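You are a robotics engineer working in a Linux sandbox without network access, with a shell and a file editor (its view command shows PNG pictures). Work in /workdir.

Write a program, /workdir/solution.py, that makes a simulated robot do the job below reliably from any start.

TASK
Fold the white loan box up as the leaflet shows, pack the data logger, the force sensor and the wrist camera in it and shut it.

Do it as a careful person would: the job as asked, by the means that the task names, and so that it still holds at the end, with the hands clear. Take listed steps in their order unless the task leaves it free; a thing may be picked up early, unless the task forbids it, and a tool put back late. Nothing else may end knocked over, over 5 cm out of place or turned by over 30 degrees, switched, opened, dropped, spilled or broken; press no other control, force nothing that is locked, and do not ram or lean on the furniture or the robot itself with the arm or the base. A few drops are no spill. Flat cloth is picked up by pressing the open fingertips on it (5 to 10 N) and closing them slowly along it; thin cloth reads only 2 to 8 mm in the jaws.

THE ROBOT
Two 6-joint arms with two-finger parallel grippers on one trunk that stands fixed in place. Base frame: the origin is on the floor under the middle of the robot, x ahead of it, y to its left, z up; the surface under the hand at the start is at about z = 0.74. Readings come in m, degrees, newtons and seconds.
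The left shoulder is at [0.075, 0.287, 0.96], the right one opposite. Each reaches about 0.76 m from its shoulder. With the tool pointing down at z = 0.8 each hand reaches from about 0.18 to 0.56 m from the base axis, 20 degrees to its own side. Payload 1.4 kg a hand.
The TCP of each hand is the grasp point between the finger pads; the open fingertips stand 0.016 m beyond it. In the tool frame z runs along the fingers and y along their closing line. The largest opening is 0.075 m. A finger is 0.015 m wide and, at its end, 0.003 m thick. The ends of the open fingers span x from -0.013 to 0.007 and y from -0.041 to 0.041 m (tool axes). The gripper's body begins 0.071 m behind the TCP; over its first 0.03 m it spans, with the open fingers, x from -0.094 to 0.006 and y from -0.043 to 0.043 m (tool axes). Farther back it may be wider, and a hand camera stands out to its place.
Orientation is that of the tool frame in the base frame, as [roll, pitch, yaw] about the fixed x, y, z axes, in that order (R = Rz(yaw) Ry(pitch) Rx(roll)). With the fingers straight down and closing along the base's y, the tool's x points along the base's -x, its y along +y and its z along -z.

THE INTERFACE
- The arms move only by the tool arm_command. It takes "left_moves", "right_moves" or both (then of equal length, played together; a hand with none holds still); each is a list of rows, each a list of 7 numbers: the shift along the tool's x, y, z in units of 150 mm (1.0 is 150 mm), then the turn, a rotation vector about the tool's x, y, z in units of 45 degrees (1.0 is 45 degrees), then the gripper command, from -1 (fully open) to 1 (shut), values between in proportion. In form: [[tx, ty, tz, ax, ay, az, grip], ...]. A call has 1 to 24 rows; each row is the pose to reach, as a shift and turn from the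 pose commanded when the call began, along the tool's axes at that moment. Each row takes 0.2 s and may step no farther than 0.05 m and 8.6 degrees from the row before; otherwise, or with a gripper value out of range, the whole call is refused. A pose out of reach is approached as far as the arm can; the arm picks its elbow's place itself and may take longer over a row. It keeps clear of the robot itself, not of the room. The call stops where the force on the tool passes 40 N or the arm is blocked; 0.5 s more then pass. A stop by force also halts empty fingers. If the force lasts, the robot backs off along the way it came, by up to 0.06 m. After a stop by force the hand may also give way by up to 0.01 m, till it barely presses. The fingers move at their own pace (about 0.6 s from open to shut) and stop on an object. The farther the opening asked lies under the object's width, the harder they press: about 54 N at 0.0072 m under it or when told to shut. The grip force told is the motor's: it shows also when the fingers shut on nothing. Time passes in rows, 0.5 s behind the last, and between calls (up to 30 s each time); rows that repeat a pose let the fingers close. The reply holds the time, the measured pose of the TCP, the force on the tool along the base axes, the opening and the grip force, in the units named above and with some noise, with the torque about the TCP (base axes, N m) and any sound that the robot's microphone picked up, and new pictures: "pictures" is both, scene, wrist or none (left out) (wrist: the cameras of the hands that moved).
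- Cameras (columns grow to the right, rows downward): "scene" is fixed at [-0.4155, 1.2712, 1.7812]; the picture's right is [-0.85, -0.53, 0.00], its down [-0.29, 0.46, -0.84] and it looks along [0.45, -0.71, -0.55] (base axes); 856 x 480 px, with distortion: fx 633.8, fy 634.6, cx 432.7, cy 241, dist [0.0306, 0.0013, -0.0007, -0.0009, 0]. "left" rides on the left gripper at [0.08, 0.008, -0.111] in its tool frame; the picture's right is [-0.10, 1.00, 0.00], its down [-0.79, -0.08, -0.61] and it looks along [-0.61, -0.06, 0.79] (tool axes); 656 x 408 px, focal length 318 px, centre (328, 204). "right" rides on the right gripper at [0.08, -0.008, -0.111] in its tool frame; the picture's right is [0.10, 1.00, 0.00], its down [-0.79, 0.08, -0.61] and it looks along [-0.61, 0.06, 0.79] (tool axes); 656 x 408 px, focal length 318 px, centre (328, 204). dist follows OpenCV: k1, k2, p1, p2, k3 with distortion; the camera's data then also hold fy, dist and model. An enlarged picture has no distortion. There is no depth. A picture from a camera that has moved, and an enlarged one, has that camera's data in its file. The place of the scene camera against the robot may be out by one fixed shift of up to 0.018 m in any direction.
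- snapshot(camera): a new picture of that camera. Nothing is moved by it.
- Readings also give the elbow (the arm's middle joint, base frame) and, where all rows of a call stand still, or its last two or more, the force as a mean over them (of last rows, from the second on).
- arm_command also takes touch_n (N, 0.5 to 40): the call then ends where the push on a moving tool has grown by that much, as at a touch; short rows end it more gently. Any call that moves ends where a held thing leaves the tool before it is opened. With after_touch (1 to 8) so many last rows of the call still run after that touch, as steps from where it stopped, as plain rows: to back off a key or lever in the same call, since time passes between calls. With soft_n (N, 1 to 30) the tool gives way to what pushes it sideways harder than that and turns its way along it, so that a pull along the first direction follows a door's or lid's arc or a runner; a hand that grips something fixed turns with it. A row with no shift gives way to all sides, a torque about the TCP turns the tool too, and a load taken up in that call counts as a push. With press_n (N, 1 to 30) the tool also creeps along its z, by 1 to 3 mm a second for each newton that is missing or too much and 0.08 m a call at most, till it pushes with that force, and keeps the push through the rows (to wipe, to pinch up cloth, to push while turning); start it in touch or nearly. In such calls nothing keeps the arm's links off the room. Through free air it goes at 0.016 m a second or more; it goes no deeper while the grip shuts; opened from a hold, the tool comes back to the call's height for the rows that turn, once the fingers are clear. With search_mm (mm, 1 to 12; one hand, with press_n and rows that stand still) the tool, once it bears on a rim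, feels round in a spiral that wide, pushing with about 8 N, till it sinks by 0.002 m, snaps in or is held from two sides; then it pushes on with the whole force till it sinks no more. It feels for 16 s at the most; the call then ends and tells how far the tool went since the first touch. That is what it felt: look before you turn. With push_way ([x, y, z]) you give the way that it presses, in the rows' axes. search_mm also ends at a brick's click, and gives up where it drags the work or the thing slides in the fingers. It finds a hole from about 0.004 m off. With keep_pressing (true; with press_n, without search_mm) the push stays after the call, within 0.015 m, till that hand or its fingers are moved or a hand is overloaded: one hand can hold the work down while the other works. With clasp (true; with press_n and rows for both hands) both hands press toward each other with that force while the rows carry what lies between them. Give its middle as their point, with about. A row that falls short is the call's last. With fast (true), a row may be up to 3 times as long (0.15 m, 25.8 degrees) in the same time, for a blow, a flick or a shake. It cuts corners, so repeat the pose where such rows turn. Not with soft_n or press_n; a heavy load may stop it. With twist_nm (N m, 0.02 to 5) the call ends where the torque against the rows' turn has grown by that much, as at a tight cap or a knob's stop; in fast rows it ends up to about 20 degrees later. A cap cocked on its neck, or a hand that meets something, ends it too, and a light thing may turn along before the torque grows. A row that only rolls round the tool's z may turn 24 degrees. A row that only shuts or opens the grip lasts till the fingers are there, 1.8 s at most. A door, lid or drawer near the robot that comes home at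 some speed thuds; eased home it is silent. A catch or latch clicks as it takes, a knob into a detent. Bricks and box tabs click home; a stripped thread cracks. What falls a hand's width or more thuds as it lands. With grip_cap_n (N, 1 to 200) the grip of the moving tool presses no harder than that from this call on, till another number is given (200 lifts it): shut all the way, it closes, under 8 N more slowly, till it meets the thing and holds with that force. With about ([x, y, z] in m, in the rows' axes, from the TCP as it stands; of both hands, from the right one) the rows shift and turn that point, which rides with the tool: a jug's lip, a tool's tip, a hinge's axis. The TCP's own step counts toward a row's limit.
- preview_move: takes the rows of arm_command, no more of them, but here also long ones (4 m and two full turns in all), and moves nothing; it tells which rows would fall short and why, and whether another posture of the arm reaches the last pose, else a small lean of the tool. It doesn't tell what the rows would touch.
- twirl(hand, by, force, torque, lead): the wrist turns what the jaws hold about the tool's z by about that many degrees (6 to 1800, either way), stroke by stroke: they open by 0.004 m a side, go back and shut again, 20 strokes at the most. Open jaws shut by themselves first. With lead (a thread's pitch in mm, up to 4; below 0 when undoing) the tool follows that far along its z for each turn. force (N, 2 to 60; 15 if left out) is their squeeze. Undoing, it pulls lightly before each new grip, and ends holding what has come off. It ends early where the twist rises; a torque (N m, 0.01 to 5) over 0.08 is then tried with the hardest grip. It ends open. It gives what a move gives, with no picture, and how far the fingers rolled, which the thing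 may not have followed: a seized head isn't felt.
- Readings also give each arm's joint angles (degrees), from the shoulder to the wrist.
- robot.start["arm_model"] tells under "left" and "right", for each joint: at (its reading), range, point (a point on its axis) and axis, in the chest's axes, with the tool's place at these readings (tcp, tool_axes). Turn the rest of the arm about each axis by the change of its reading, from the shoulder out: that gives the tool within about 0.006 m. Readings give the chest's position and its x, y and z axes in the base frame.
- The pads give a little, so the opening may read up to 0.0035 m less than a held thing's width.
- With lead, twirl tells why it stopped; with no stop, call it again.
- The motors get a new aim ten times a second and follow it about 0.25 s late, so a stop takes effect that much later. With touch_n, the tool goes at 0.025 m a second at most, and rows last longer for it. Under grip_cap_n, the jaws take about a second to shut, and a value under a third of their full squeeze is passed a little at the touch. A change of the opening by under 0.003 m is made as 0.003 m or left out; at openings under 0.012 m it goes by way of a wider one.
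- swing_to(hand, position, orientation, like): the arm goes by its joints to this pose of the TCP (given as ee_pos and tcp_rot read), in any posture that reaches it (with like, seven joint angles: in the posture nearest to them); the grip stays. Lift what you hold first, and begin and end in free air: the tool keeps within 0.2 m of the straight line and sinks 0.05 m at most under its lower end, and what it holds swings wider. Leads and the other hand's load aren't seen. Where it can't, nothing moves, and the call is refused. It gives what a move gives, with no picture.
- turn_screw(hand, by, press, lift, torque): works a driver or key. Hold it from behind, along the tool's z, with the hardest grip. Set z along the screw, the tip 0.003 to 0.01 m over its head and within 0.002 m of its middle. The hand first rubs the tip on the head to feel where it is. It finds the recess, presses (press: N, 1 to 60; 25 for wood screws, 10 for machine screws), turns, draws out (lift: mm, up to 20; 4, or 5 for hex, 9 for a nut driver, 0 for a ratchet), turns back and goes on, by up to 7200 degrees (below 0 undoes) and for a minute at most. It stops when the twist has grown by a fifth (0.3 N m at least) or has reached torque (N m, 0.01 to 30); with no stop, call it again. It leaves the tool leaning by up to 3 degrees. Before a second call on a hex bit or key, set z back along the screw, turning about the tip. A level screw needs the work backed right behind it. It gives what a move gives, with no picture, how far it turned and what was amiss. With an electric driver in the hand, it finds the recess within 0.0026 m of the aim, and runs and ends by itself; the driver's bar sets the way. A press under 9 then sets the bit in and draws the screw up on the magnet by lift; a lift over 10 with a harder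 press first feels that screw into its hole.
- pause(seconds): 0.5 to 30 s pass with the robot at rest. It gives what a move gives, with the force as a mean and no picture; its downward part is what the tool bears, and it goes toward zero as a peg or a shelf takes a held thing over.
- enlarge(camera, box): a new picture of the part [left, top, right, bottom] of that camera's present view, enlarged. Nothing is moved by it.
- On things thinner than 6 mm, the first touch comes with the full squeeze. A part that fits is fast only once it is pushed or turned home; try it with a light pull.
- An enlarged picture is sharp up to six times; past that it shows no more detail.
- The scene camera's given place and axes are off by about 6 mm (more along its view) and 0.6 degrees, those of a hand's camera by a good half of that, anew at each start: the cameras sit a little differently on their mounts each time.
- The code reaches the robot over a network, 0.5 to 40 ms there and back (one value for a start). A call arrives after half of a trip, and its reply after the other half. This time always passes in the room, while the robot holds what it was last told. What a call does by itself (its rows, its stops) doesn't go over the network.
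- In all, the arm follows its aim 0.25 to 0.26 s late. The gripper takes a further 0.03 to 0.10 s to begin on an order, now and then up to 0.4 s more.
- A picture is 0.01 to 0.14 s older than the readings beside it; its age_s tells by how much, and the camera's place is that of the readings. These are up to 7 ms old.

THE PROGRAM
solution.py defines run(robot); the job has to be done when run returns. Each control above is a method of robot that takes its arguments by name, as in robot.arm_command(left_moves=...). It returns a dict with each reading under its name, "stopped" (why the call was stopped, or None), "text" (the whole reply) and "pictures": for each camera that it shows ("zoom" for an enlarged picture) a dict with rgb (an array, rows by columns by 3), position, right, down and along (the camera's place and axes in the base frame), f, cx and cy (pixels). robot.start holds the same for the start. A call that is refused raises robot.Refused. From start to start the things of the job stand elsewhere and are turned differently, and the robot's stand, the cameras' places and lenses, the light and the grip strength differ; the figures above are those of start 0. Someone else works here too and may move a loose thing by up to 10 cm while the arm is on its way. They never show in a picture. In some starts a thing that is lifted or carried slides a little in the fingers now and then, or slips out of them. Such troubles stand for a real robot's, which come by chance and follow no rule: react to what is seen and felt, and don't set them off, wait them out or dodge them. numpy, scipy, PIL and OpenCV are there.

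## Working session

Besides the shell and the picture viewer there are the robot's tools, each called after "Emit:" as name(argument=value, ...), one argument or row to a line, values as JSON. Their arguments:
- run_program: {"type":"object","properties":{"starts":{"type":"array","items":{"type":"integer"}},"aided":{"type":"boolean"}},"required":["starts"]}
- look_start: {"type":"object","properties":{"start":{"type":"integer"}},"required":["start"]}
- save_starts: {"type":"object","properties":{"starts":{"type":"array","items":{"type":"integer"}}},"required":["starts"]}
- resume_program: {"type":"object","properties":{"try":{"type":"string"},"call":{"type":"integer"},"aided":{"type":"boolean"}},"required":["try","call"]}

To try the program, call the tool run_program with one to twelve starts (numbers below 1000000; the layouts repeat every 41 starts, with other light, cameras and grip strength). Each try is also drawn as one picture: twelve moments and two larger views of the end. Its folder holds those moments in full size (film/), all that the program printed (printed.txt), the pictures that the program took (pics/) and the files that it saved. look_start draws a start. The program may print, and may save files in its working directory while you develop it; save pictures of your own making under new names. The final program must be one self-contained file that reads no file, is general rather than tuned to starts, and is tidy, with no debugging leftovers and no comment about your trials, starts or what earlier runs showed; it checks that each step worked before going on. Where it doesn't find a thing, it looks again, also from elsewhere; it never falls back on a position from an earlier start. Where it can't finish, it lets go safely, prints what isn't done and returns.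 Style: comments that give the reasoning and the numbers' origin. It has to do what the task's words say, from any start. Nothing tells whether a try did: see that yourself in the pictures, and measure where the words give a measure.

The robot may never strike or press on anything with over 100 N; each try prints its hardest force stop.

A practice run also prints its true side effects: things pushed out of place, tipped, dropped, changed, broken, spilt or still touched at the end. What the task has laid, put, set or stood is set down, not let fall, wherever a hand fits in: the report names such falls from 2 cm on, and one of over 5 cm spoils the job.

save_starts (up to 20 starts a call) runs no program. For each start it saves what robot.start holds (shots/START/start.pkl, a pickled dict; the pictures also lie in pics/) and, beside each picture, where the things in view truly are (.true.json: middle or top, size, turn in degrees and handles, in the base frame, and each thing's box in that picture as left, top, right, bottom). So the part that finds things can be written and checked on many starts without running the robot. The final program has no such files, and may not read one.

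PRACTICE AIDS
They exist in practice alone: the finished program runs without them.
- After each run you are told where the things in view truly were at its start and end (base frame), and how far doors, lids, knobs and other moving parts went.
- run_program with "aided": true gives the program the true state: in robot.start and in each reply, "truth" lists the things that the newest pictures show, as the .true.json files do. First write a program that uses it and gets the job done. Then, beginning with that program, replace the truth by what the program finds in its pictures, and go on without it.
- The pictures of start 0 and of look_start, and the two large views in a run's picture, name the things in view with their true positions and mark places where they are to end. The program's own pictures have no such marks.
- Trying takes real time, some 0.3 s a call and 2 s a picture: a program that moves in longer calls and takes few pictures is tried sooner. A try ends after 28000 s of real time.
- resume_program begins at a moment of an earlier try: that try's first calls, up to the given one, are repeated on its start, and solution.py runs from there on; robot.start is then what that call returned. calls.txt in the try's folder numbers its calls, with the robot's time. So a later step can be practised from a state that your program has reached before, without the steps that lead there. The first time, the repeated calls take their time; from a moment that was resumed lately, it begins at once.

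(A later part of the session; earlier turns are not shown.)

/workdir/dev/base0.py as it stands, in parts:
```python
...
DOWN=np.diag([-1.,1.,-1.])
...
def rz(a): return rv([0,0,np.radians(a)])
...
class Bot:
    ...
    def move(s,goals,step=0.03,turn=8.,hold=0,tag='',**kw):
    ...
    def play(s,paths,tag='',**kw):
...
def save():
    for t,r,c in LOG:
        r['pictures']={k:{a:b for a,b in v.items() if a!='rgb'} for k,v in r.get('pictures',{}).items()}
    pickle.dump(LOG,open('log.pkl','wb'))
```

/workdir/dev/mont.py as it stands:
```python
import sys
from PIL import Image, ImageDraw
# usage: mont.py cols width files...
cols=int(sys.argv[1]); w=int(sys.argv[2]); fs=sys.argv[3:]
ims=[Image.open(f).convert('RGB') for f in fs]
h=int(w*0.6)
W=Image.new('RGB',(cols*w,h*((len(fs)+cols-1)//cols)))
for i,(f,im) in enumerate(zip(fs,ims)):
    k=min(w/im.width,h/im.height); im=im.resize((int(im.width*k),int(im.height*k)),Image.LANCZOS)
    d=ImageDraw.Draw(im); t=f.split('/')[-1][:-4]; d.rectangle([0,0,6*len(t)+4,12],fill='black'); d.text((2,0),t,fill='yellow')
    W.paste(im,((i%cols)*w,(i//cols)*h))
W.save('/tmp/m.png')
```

View /tmp/m.png

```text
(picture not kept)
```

```bash
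cd /workdir; cat > dev/geo1.py <<'E'
import json,pickle,numpy as np
from collections import defaultdict
np.set_printoptions(precision=4,suppress=True,linewidth=200)
def truth(s):
    T={}
    for c in ['scene','left','right']:
        for t in json.load(open(f'/workdir/shots/{s}/pics/000_{c}.true.json'))['things']: T[t['name']]=t
    return T
S=[]
for s in range(41):
    T=truth(s); P={}
    if 'leaflet' in T: print(s,T['leaflet'])
    for n,t in T.items():
        if n.startswith('white'):
            for k in('centre','pivot','top'):
                if k in t: P[n[15:],k]=np.array(t[k][:2])
            if 'handles' in t: P[n[15:],'h']=np.array(t['handles'][0][:2])
    S.append((P,np.radians(T['white loan box']['yaw']),np.array(T['white loan box']['centre'][:2])))
R=lambda a:np.array([[np.cos(a),-np.sin(a)],[np.sin(a),np.cos(a)]])
for it in range(5):
    A=defaultdict(list)
    for P,a,c in S:
        for k,p in P.items(): A[k].append(R(-a)@(p-c))
    M={k:np.mean(v,0) for k,v in A.items()}
    d=M['lid flap','centre']-M['inner wall','centre']; a0=np.arctan2(-d[0],d[1]); M={k:R(-a0)@v for k,v in M.items()}
    S2=[]
    for P,a,c in S:
        X=np.array([M[k] for k in P]);Y=np.array(list(P.values()))
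        H=(X-X.mean(0)).T@(Y-Y.mean(0)); a=np.arctan2(H[0,1]-H[1,0],H[0,0]+H[1,1]); S2.append((P,a,Y.mean(0)-R(a)@X.mean(0)))
    S=S2
for k in sorted(M): print(k,np.round(M[k]*1000,1),len(A[k]))
pickle.dump([(c,a) for P,a,c in S],open('/workdir/dev/trueposes.pkl','wb'))
E
python3 dev/geo1.py
cat > dev/kin1.py <<'E'
import pickle,numpy as np
from scipy.spatial.transform import Rotation as Rot
np.set_printoptions(precision=4,suppress=True,linewidth=200)
for h in('left','right'):
  O=[]
  for s in range(41):
    m=pickle.load(open(f'/workdir/shots/{s}/start.pkl','rb'))['arm_model'][h]
    q=[0,0,0,90,0,90,0]
    R=np.eye(3);t=np.zeros(3);o=[]
    for i in (0,1,3,4,5,6):
        p=np.array(m['point'][i]);a=np.array(m['axis'][i]); o.append(np.r_[R@p+t,R@a])
        Q=Rot.from_rotvec(a/np.linalg.norm(a)*np.radians(q[i]-m['at'][i])).as_matrix()
        t=t+R@(p-Q@p);R=R@Q
    o.append(np.r_[R@m['tcp']+t,R@m['tool_axes'][0]]);o.append(np.r_[R@m['tool_axes'][1],R@m['tool_axes'][2]])
    O.append(o)
  print(h);print(np.c_[np.mean(O,0),np.std(O,0).max(1)])
E
python3 dev/kin1.py
```

```text
31 {'name': 'leaflet', 'centre': [0.63, 0.19, 0.873], 'size': [0.42, 0.193, 0.265], 'yaw': -99.0, 'tilt': 0, 'foot_top_z': [0.74, 1.005], 'box': [339, 212, 656, 408]}
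38 {'name': 'leaflet', 'centre': [0.594, 0.185, 0.873], 'size': [0.42, 0.193, 0.265], 'yaw': -87.0, 'tilt': 0, 'foot_top_z': [0.74, 1.005], 'box': [435, 178, 656, 408]}
('', 'centre') [ 0. -0.] 41
('back wall', 'centre') [ -0.  106.3] 41
('back wall', 'pivot') [ 0.1 81.5] 41
('front wall', 'centre') [   0.1 -106.4] 41
('front wall', 'pivot') [  0.1 -81.6] 41
('inner wall', 'centre') [   0.  -161.6] 38
('inner wall', 'h') [   0.1 -177.8] 38
('inner wall', 'pivot') [   0.1 -137.4] 38
('inside', 'top') [0.1 1.6] 41
('left back ear', 'centre') [-110.9  105.6] 40
('left back ear', 'h') [-101.2  126.7] 40
('left back ear', 'pivot') [-111.8   78.1] 40
('left front ear', 'centre') [-111.  -107.6] 40
('left front ear', 'h') [-101.1 -130.3] 40
('left front ear', 'pivot') [-111.7  -78.4] 40
('left lid wing', 'centre') [-100.9  210.2] 34
('left lid wing', 'h') [-115.2  221.6] 34
('left lid wing', 'pivot') [-82.1 207.3] 34
('left side', 'centre') [-111.1   -0.2] 41
('left side', 'pivot') [-86.5  -0.1] 41
('lid', 'centre') [ -0.1 207.2] 30
('lid', 'pivot') [ -0.  130.6] 30
('lid flap', 'centre') [  0.  303.9] 3
('lid flap', 'h') [ -0.  316.5] 3
('lid flap', 'pivot') [ -0.1 283.9] 3
('right back ear', 'centre') [110.9 105.8] 33
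('right back ear', 'h') [106.8 126.8] 33
('right back ear', 'pivot') [111.7  78.2] 33
('right front ear', 'centre') [ 111.1 -107.5] 23
('right front ear', 'h') [ 106.8 -130.2] 23
('right front ear', 'pivot') [111.8 -78.2] 23
('right lid wing', 'centre') [101.3 210.4] 3
('right lid wing', 'h') [114.5 221.7] 3
('right lid wing', 'pivot') [ 81.8 207.2] 3
('right side', 'centre') [111.3  -0. ] 37
('right side', 'pivot') [86.5 -0.1] 37
('wall top', 'centre') [   0.1 -134.2] 40
('wall top', 'pivot') [   0.1 -130.7] 40
left
[[ 0.06    0.3    -0.0409  0.      0.     -1.      0.    ]
 [ 0.08    0.3    -0.     -0.      1.      0.      0.0001]
 [ 0.08    0.3     0.264  -0.      1.     -0.      0.0001]
 [ 0.325   0.3     0.324  -0.      1.     -0.      0.0001]
 [ 0.399   0.3     0.3635  0.      0.      1.      0.0001]
 [ 0.4343  0.3     0.324  -1.     -0.      0.      0.0001]
 [ 0.5653  0.3     0.28   -0.      0.     -1.      0.0001]
 [-0.      1.     -0.      1.      0.     -0.      0.0001]]
right
[[ 0.06   -0.3    -0.0409  0.      0.      1.      0.    ]
 [ 0.08   -0.3    -0.     -0.      1.      0.      0.    ]
 [ 0.08   -0.3     0.264  -0.      1.     -0.      0.    ]
 [ 0.325  -0.3     0.324  -0.      1.     -0.      0.    ]
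 [ 0.399  -0.3     0.3635  0.     -0.     -1.      0.0001]
 [ 0.4343 -0.3     0.324   1.      0.      0.      0.0001]
 [ 0.5653 -0.3     0.28    0.      0.     -1.      0.0001]
 [-0.      1.      0.      1.      0.      0.      0.0001]]
```

```bash
cd /workdir; cat > dev/rect.py <<'E'
import json,pickle,numpy as np,cv2
poses=pickle.load(open('/workdir/dev/trueposes.pkl','rb'))
def rect(f,s,k=3,u=(-150,150),v=(-200,340),z=0.743):
    c=json.load(open(f+'.json')); im=cv2.imread(f+'.png'); o,a=poses[s]
    V,U=np.meshgrid(np.arange(v[0],v[1],1/k)/1000,np.arange(u[0],u[1],1/k)/1000)
    P=np.stack([o[0]+np.cos(a)*U-np.sin(a)*V,o[1]+np.sin(a)*U+np.cos(a)*V,0*U+z],-1)-c['position']
    d=P@c['along'];x=c['cx']+c['f']*(P@c['right'])/d;y=c['cy']+c['f']*(P@c['down'])/d
    return cv2.remap(im,x.astype('f4'),y.astype('f4'),cv2.INTER_CUBIC)
if __name__=='__main__':
    im=rect('/workdir/runs/004_start3/pics/006_zoom',3)
    cv2.imwrite('/tmp/m.png',im)
E
python3 dev/rect.py; cat runs/004_start3/pics/006_zoom.json runs/004_start3/pics/000_scene.json
```

```text
{"position": [0.5428, -0.6999, 1.3739], "right": [0.9994, 0.0357, 0.0], "down": [0.0222, -0.6218, -0.7829], "along": [-0.0279, 0.7824, -0.6221], "f": 1243.5, "cx": 412.6, "cy": 210.3, "age_s": 0.087}{"position": [0.5428, -0.6999, 1.3739], "right": [0.9994, 0.0357, 0.0], "down": [0.0222, -0.6218, -0.7829], "along": [-0.0279, 0.7824, -0.6221], "f": 595.5, "cx": 432.7, "cy": 241.0, "fy": 596.3, "dist": [0.0306, 0.0013, -0.0007, -0.0009, 0], "model": "radial", "age_s": 0.073}
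```

View /tmp/m.png

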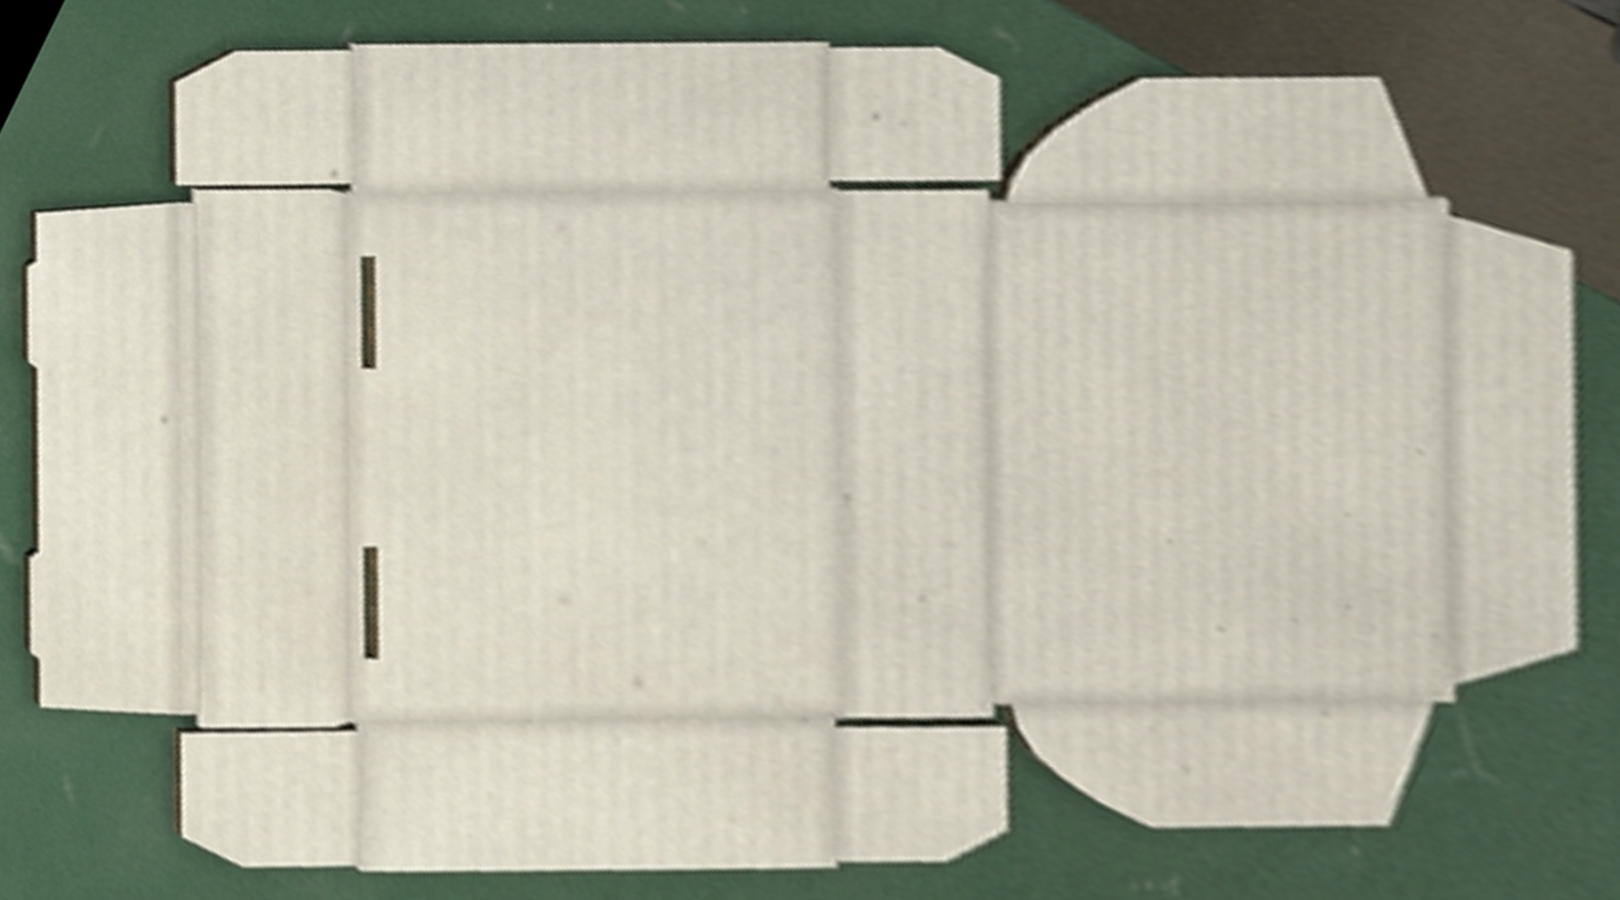

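```bash
cd /workdir; cat > /tmp/a.py <<'E'
import numpy as np
from scipy.optimize import least_squares
# pairs (top,bottom)
P={'sideF':((351,44),(358,870)),'sideB':((828,42),(838,866)),'lidend':((1447,199),(1453,701)),'flapend':((1571,251),(1578,648)),'flaproot':((1448,215),(1454,685)),
'fw':((192,190),(198,727)),'iwroot':((192,203),(197,715)),'iwend':((36,213),(41,707)),'tab0':((36,261),(40,658)),'tab1':((28,265),(31,654)),'tab2':((29,362),(30,556)),'tab3':((37,367),(39,552)),
'fear0':((177,184),(181,731)),'fear1':((175,80),(182,836)),'fear2':((235,51),(242,866)),'bear0':((1000,180),(1006,726)),'bear1':((999,76),(1008,831)),'bear2':((940,47),(948,861)),
'bw':((989,190),(995,717)),'w0':((1008,196),(1013,708)),'w1':((1024,162),(1033,747)),'w2':((1052,132),(1062,776)),'w3':((1092,104),(1102,802)),'w4':((1142,78),(1152,826)),'w5':((1381,77),(1390,825)),'w6':((1427,197),(1433,702)),
'sl0':((361,257),(365,658)),'sl1':((375,257),(379,658)),'sl2':((362,368),(364,547))}
def ap(h,p):
    H=np.r_[h,1].reshape(3,3);q=H@[p[0]/1000,p[1]/1000,1];return q[:2]/q[2]
def res(h):
    r=[]
    for k,(a,b) in P.items():
        a,b=ap(h,a),ap(h,b);r+=[.3*(a[0]-b[0]),.3*(a[1]+b[1])]
    g=lambda k:(ap(h,P[k][1])+ap(h,P[k][0])*[1,-1])/2
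    r+=[g('sideF')[0]+78.2,g('sideF')[1]-135.7,g('sideB')[0]-78.2,g('sideB')[1]-135.7,g('lidend')[0]-283.9,g('flapend')[0]-324,g('tab1')[0]+185.8,g('fear0')[0]+136.8,g('bear0')[0]-133.3]
    return r
s=least_squares(res,[333,0,-200,0,333,-150,0,0]);print(np.round(s.fun[-9:],1))
for k,(a,b) in P.items(): print(k,np.round(ap(s.x,a),1),np.round(ap(s.x,b),1))
E
python3 /tmp/a.py
```

```text
[-1.  -0.1 -0.   0.1 -1.   0.5  0.4  0.2  1.1]
sideF [ -79.  -135.8] [-79.4 135.4]
sideB [  78.1 -136. ] [ 78.3 135.6]
lidend [283.  -83.2] [282.8  83.1]
flapend [324.2 -65.8] [324.7  65.9]
flaproot [283.3 -77.9] [283.2  77.8]
fw [-131.6  -88. ] [-131.3   88.1]
iwroot [-131.6  -83.8] [-131.5   84.1]
iwend [-182.6  -80.7] [-182.4   81.1]
tab0 [-182.7  -65. ] [-182.6   65. ]
tab1 [-185.4  -63.7] [-185.5   63.7]
tab2 [-185.3  -31.9] [-185.5   31.7]
tab3 [-182.7  -30.2] [-182.6   30.4]
fear0 [-136.5  -90. ] [-136.8   89.3]
fear1 [-136.8 -124.2] [-136.8  123.7]
fear2 [-117.1 -133.7] [-117.3  133.7]
bear0 [134.5 -90.2] [134.3  90.1]
bear1 [ 134.5 -124.6] [134.5 124.6]
bear2 [ 115.1 -134.2] [114.6 134.3]
bw [130.8 -86.9] [130.7  87.1]
w0 [137.  -84.9] [136.7  84.1]
w1 [142.5 -96.1] [143.1  97. ]
w2 [ 151.9 -106. ] [152.6 106.7]
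w3 [ 165.3 -115.2] [165.7 115.4]
w4 [ 182.  -123.7] [182.2 123.4]
w5 [ 261.6 -123.8] [261.2 123.9]
w6 [276.4 -83.9] [276.1  83.4]
sl0 [-76.4 -65.7] [-76.4  65.9]
sl1 [-71.9 -65.7] [-71.9  66. ]
sl2 [-76.5 -29.3] [-76.4  29.5]
```

```bash
cd /workdir
cat > dev/kin.py <<'E'
import numpy as np
from scipy.spatial.transform import Rotation as Rot
def rv(v):
    a=np.sqrt(v[0]*v[0]+v[1]*v[1]+v[2]*v[2])
    if a<1e-12: return np.eye(3)
    x,y,z=v[0]/a,v[1]/a,v[2]/a; c,s=np.cos(a),np.sin(a); t=1-c
    return np.array([[t*x*x+c,t*x*y-s*z,t*x*z+s*y],[t*x*y+s*z,t*y*y+c,t*y*z-s*x],[t*x*z-s*y,t*y*z+s*x,t*z*z+c]])
def logR(R): return Rot.from_matrix(R).as_rotvec()
J6=[0,1,3,4,5,6]
class Kin:
    def __init__(s,m,chest=(0,0,.96)):
        s.q0=np.radians(m['at'])[J6]; s.lim=np.radians(m['range'])[J6]
        s.pt=np.array(m['point'])[J6]+chest; a=np.array(m['axis'])[J6]; s.ax=a/np.linalg.norm(a,axis=1)[:,None]
        s.tcp=np.array(m['tcp'])+chest; s.R0=Rot.from_matrix(np.array(m['tool_axes']).T).as_matrix()
    def fk(s,q,full=False):
        R=np.eye(3);t=np.zeros(3);P=[];A=[]
        for i in range(6):
            P.append(R@s.pt[i]+t);A.append(R@s.ax[i])
            Q=rv(s.ax[i]*(q[i]-s.q0[i])); t=t+R@(s.pt[i]-Q@s.pt[i]); R=R@Q
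        p=R@s.tcp+t
        if not full: return p,R@s.R0
        P=np.array(P);A=np.array(A)
        return p,R@s.R0,np.c_[np.cross(A,p-P),A].T,P
    def ik(s,p,R,q=None):
        q=(s.q0 if q is None else q).copy()
        for i in range(60):
            p1,R1,J,_=s.fk(q,True); e=np.r_[p-p1,logR(R@R1.T)]
            if e@e<1e-12: break
            d=np.linalg.solve(J.T@J+1e-5*np.eye(6),J.T@e); q+=d*min(1,0.3/np.abs(d).max())
        return q
E
cat > /tmp/a.py <<'E'
import sys,pickle;sys.path.insert(0,'/workdir/dev')
from kin import *
np.set_printoptions(precision=2,suppress=True,linewidth=200)
L=pickle.load(open('/workdir/runs/005_start3/log.pkl','rb'))
h='right';K=Kin(L[0][1]['arm_model'][h]);qp=K.q0
for t,r,c in L[1:]:
    if 'clock' not in r: continue
    q=np.radians(r[h+'_joint angles'])[J6]; qc=K.ik(*c[h],q)
    print(np.degrees(q-qc),np.degrees(q-qp),(K.fk(q)[0]-r[h+'_ee_pos'])*1000, K.fk(q,True)[2].T@np.r_[r[h+'_contact_force'],r[h+'_ft_torque']]);qp=q
E
python3 /tmp/a.py
```

```text
[-0.21 -1.29  1.43  0.55 -0.8  -1.11] [ 13.36  28.94  -5.92 -22.33  -0.14  12.8 ] [-0.28 -0.33  0.22] [-0.24  0.48  0.95  0.62  0.13 -0.12]
[-0.28 -1.37  1.04 -0.17 -0.6   0.52] [  1.3   0.7  -1.7  -0.2   0.2 -11. ] [ 0.1  -0.05  0.01] [-0.23  0.37  0.7   0.45  0.1  -0.02]
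[-0.18  1.57 -0.84  0.56 -0.6   0.72] [  7.7  -3.6   8.8  -3.4   0.  -82.2] [0.3  0.48 0.23] [ 0.01 -0.22 -0.92 -0.7   0.05 -0.12]
[ 0.22  1.8  -1.27  0.96 -0.4  -1.17] [-12.3  -4.1   6.3  -2.    0.2 165.4] [ 0.33 -0.09  0.63] [-0.2  -0.27 -1.26 -0.96  0.03  0.16]
[ 0.22  1.8  -1.27  0.86 -0.4  -0.67] [ 0.   0.   0.  -0.1  0.   0.5] [0.6  0.07 0.52] [-0.06 -0.61 -1.32 -0.82 -0.07  0.1 ]
[ 0.32  1.5  -0.87  0.56 -0.4  -0.37] [ 0.1 -0.3  0.4 -0.3  0.   0.3] [0.2  0.72 0.58] [-0.1   0.02 -0.49 -0.42 -0.    0.09]
[-0.3  -1.42  1.17 -1.06 -0.96 -1.34] [ 15.2   8.8 -14.1  19.9  33.9  20.2] [ 0.2  -0.08  0.11] [-0.16  0.1   0.99  0.88 -0.13 -0.16]
[-0.3  -1.42  1.07 -1.06 -0.86 -1.34] [ 0.   0.  -0.1  0.   0.1  0. ] [0.62 0.13 0.45] [-0.32  0.17  0.91  0.77 -0.04 -0.13]
[-0.11 -1.32  0.79 -0.66 -0.31  0.57] [  2.   15.9 -22.1   7.6   0.  -86. ] [-0.26  0.22 -0.27] [-0.74  0.12  0.79  0.74  0.15 -0.05]
[-0.18  1.76 -0.61  0.69  0.77  0.54] [  6.5   0.6  10.1  -3.7  -1.2 -82.7] [0.34 0.17 0.28] [ 0.47 -0.07 -0.63 -0.51  0.06 -0.09]
```

```bash
cd /workdir; cat > /tmp/a.py <<'E'
import pickle,numpy as np,cv2
tiles=[]
for s in range(42):
    c=pickle.load(open(f'/workdir/shots/{s}/start.pkl','rb'))['pictures']['scene']
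    k=230
    Y,X=np.meshgrid(np.arange(0.7,-0.5,-1/k),np.arange(0.9,0.0,-1/k))
    P=np.stack([X,Y,0*X+.743],-1)-c['position']
    d=P@c['along'];x=(P@c['right'])/d;y=(P@c['down'])/d;g=1+.0306*(x*x+y*y)
    im=cv2.remap(c['rgb'][...,::-1].copy(),(c['cx']+c['f']*x*g).astype('f4'),(c['cy']+c['fy']*y*g).astype('f4'),cv2.INTER_LINEAR)
    for gx in np.arange(.2,.9,.2):
        for gy in np.arange(-.4,.7,.2): cv2.circle(im,(int((.7-gy)*k),int((.9-gx)*k)),2 if abs(gy)<.01 else 1,(0,0,255),-1)
    cv2.putText(im,str(s),(3,15),0,.6,(0,255,255),2)
    tiles.append(im)
cv2.imwrite('/tmp/m.png',np.vstack([np.hstack(tiles[i:i+7]) for i in range(0,42,7)]))
E
python3 /tmp/a.py
```

```text
(no output)
```

View /tmp/m.png

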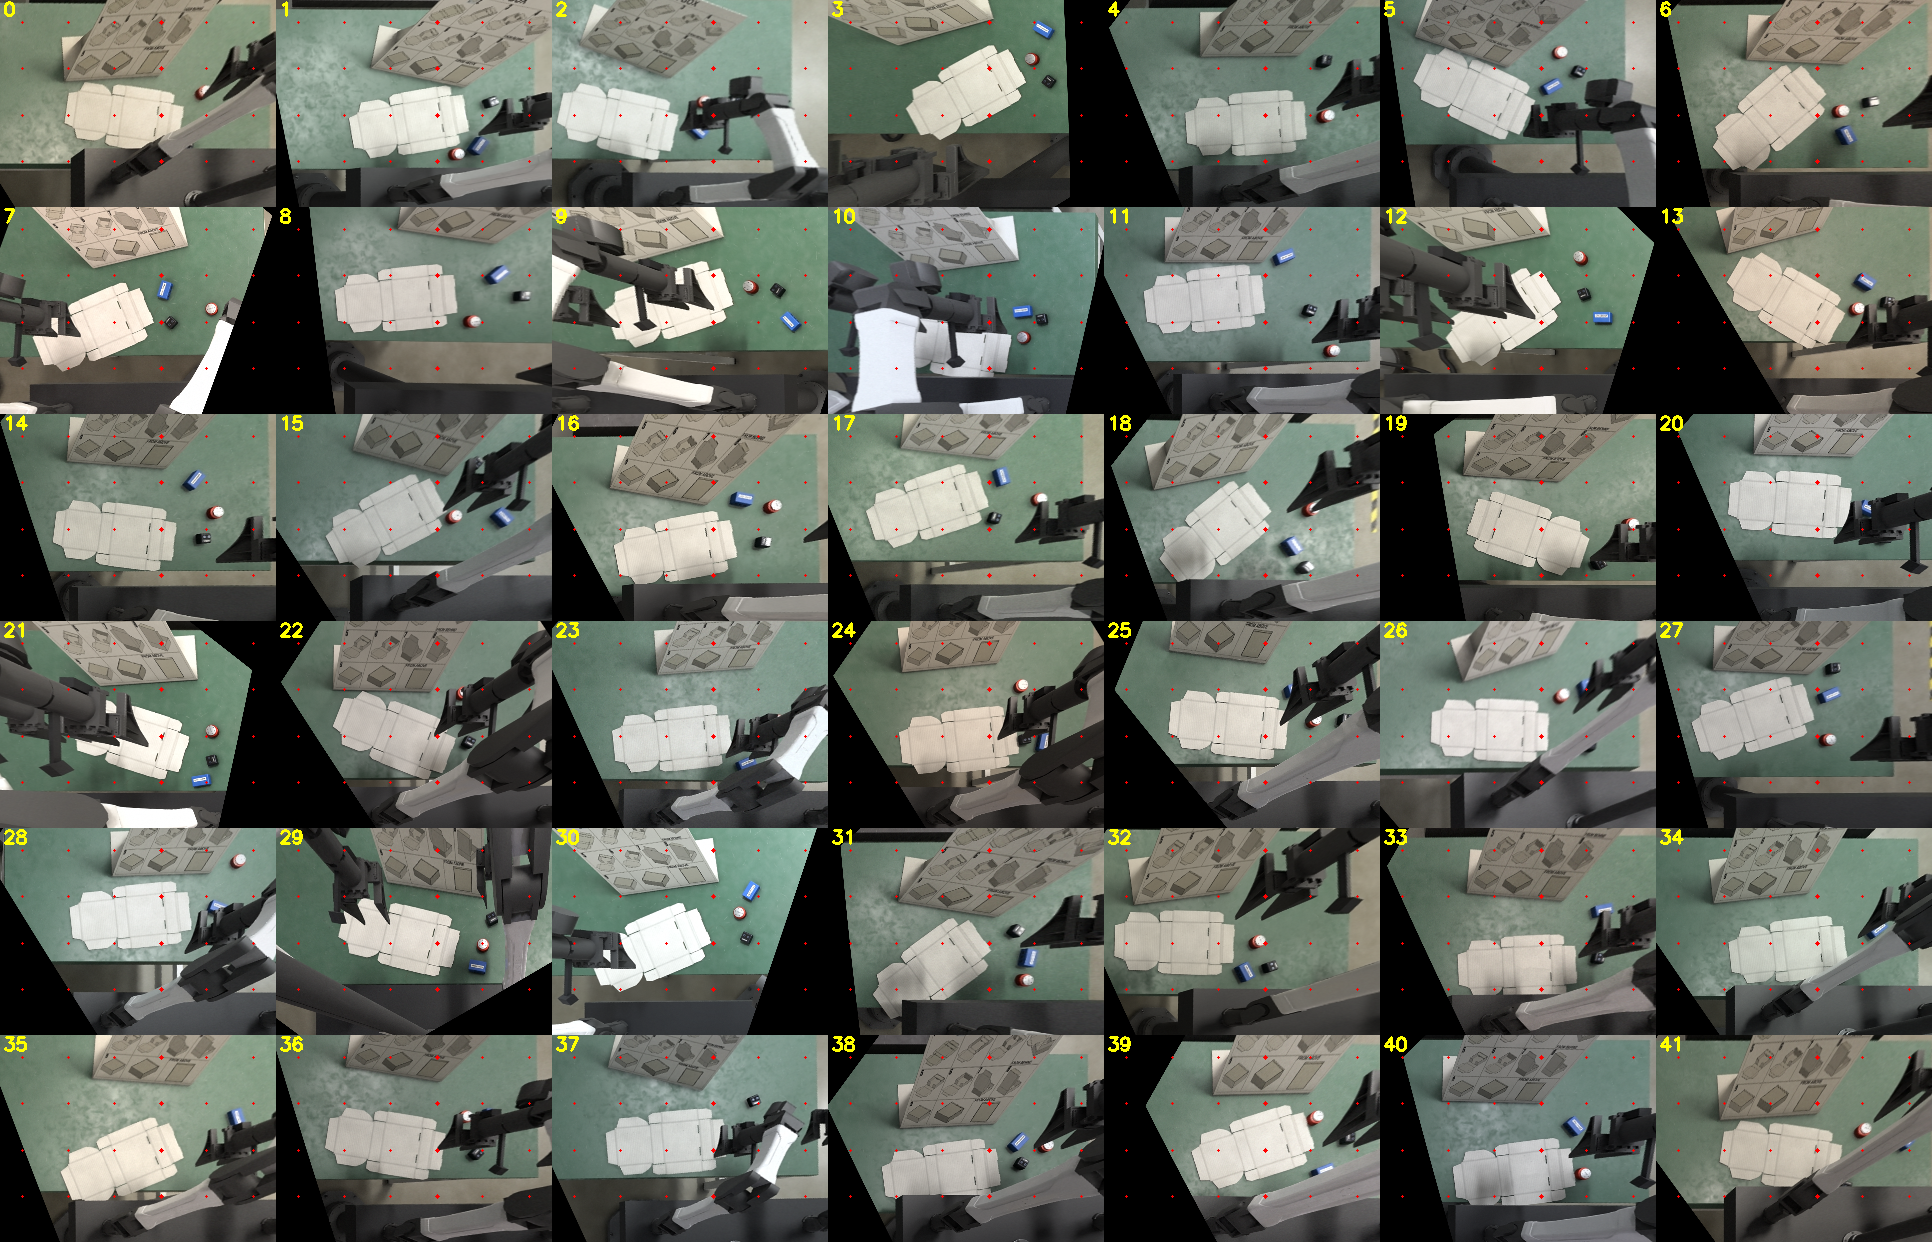

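```bash
cd /workdir
cat > dev/e2.py <<'E'
def run(robot):
    b=Bot(robot)
    T={t['name']:t for t in robot.start['truth']}
    c=np.array(T['white loan box']['centre'])
    rng=np.random.default_rng(1)
    for h,o,sg in(('left','right',1),('right','left',-1)):
        K=Kin(robot.start['arm_model'][h])
        b.move({o:([0.32,-sg*0.42,1.0],DOWN,1),h:([0.32,sg*0.15,0.98],DOWN,1)})
        n=0
        while n<22:
            R=rv(np.r_[rng.uniform(-.6,.6),rng.uniform(-.7,.1),0])@rz(rng.uniform(-110,110)-sg*35)@DOWN
            p=c+[rng.uniform(-.15,.08),rng.uniform(-.2,.2),rng.uniform(.05,.18)]
            cam=p+R@[.08,0,-.111]; d=R@[-.35,0,.93]; hit=cam+d*(.74-cam[2])/d[2]
            if d[2]>-.6 or np.linalg.norm(hit-c)>.12 or (p+R@[-.09,0,-.07])[2]<.79 or cam[0]>.53 or (p+R@[-.09,0,-.1])[0]>.56: continue
            q=K.ik(p,R)
            if np.linalg.norm(K.fk(q)[0]-p)>1e-4 or (q<K.lim[:,0]+.05).any() or (q>K.lim[:,1]-.05).any(): continue
            q0=K.ik(*b.cmd[h],np.radians(b.last[h+'_joint angles'])[J6])
            m=int(np.abs(q-q0).sum()/.14)+2
            b.play({h:[(*K.fk(q0+(q-q0)*min(k/m,1)),1) for k in range(1,m+4)]},pictures='wrist',tag=h)
            n+=1
    save()
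E
cat dev/base0.py dev/kin.py dev/e2.py > solution.py
```

```text
(no output)
```

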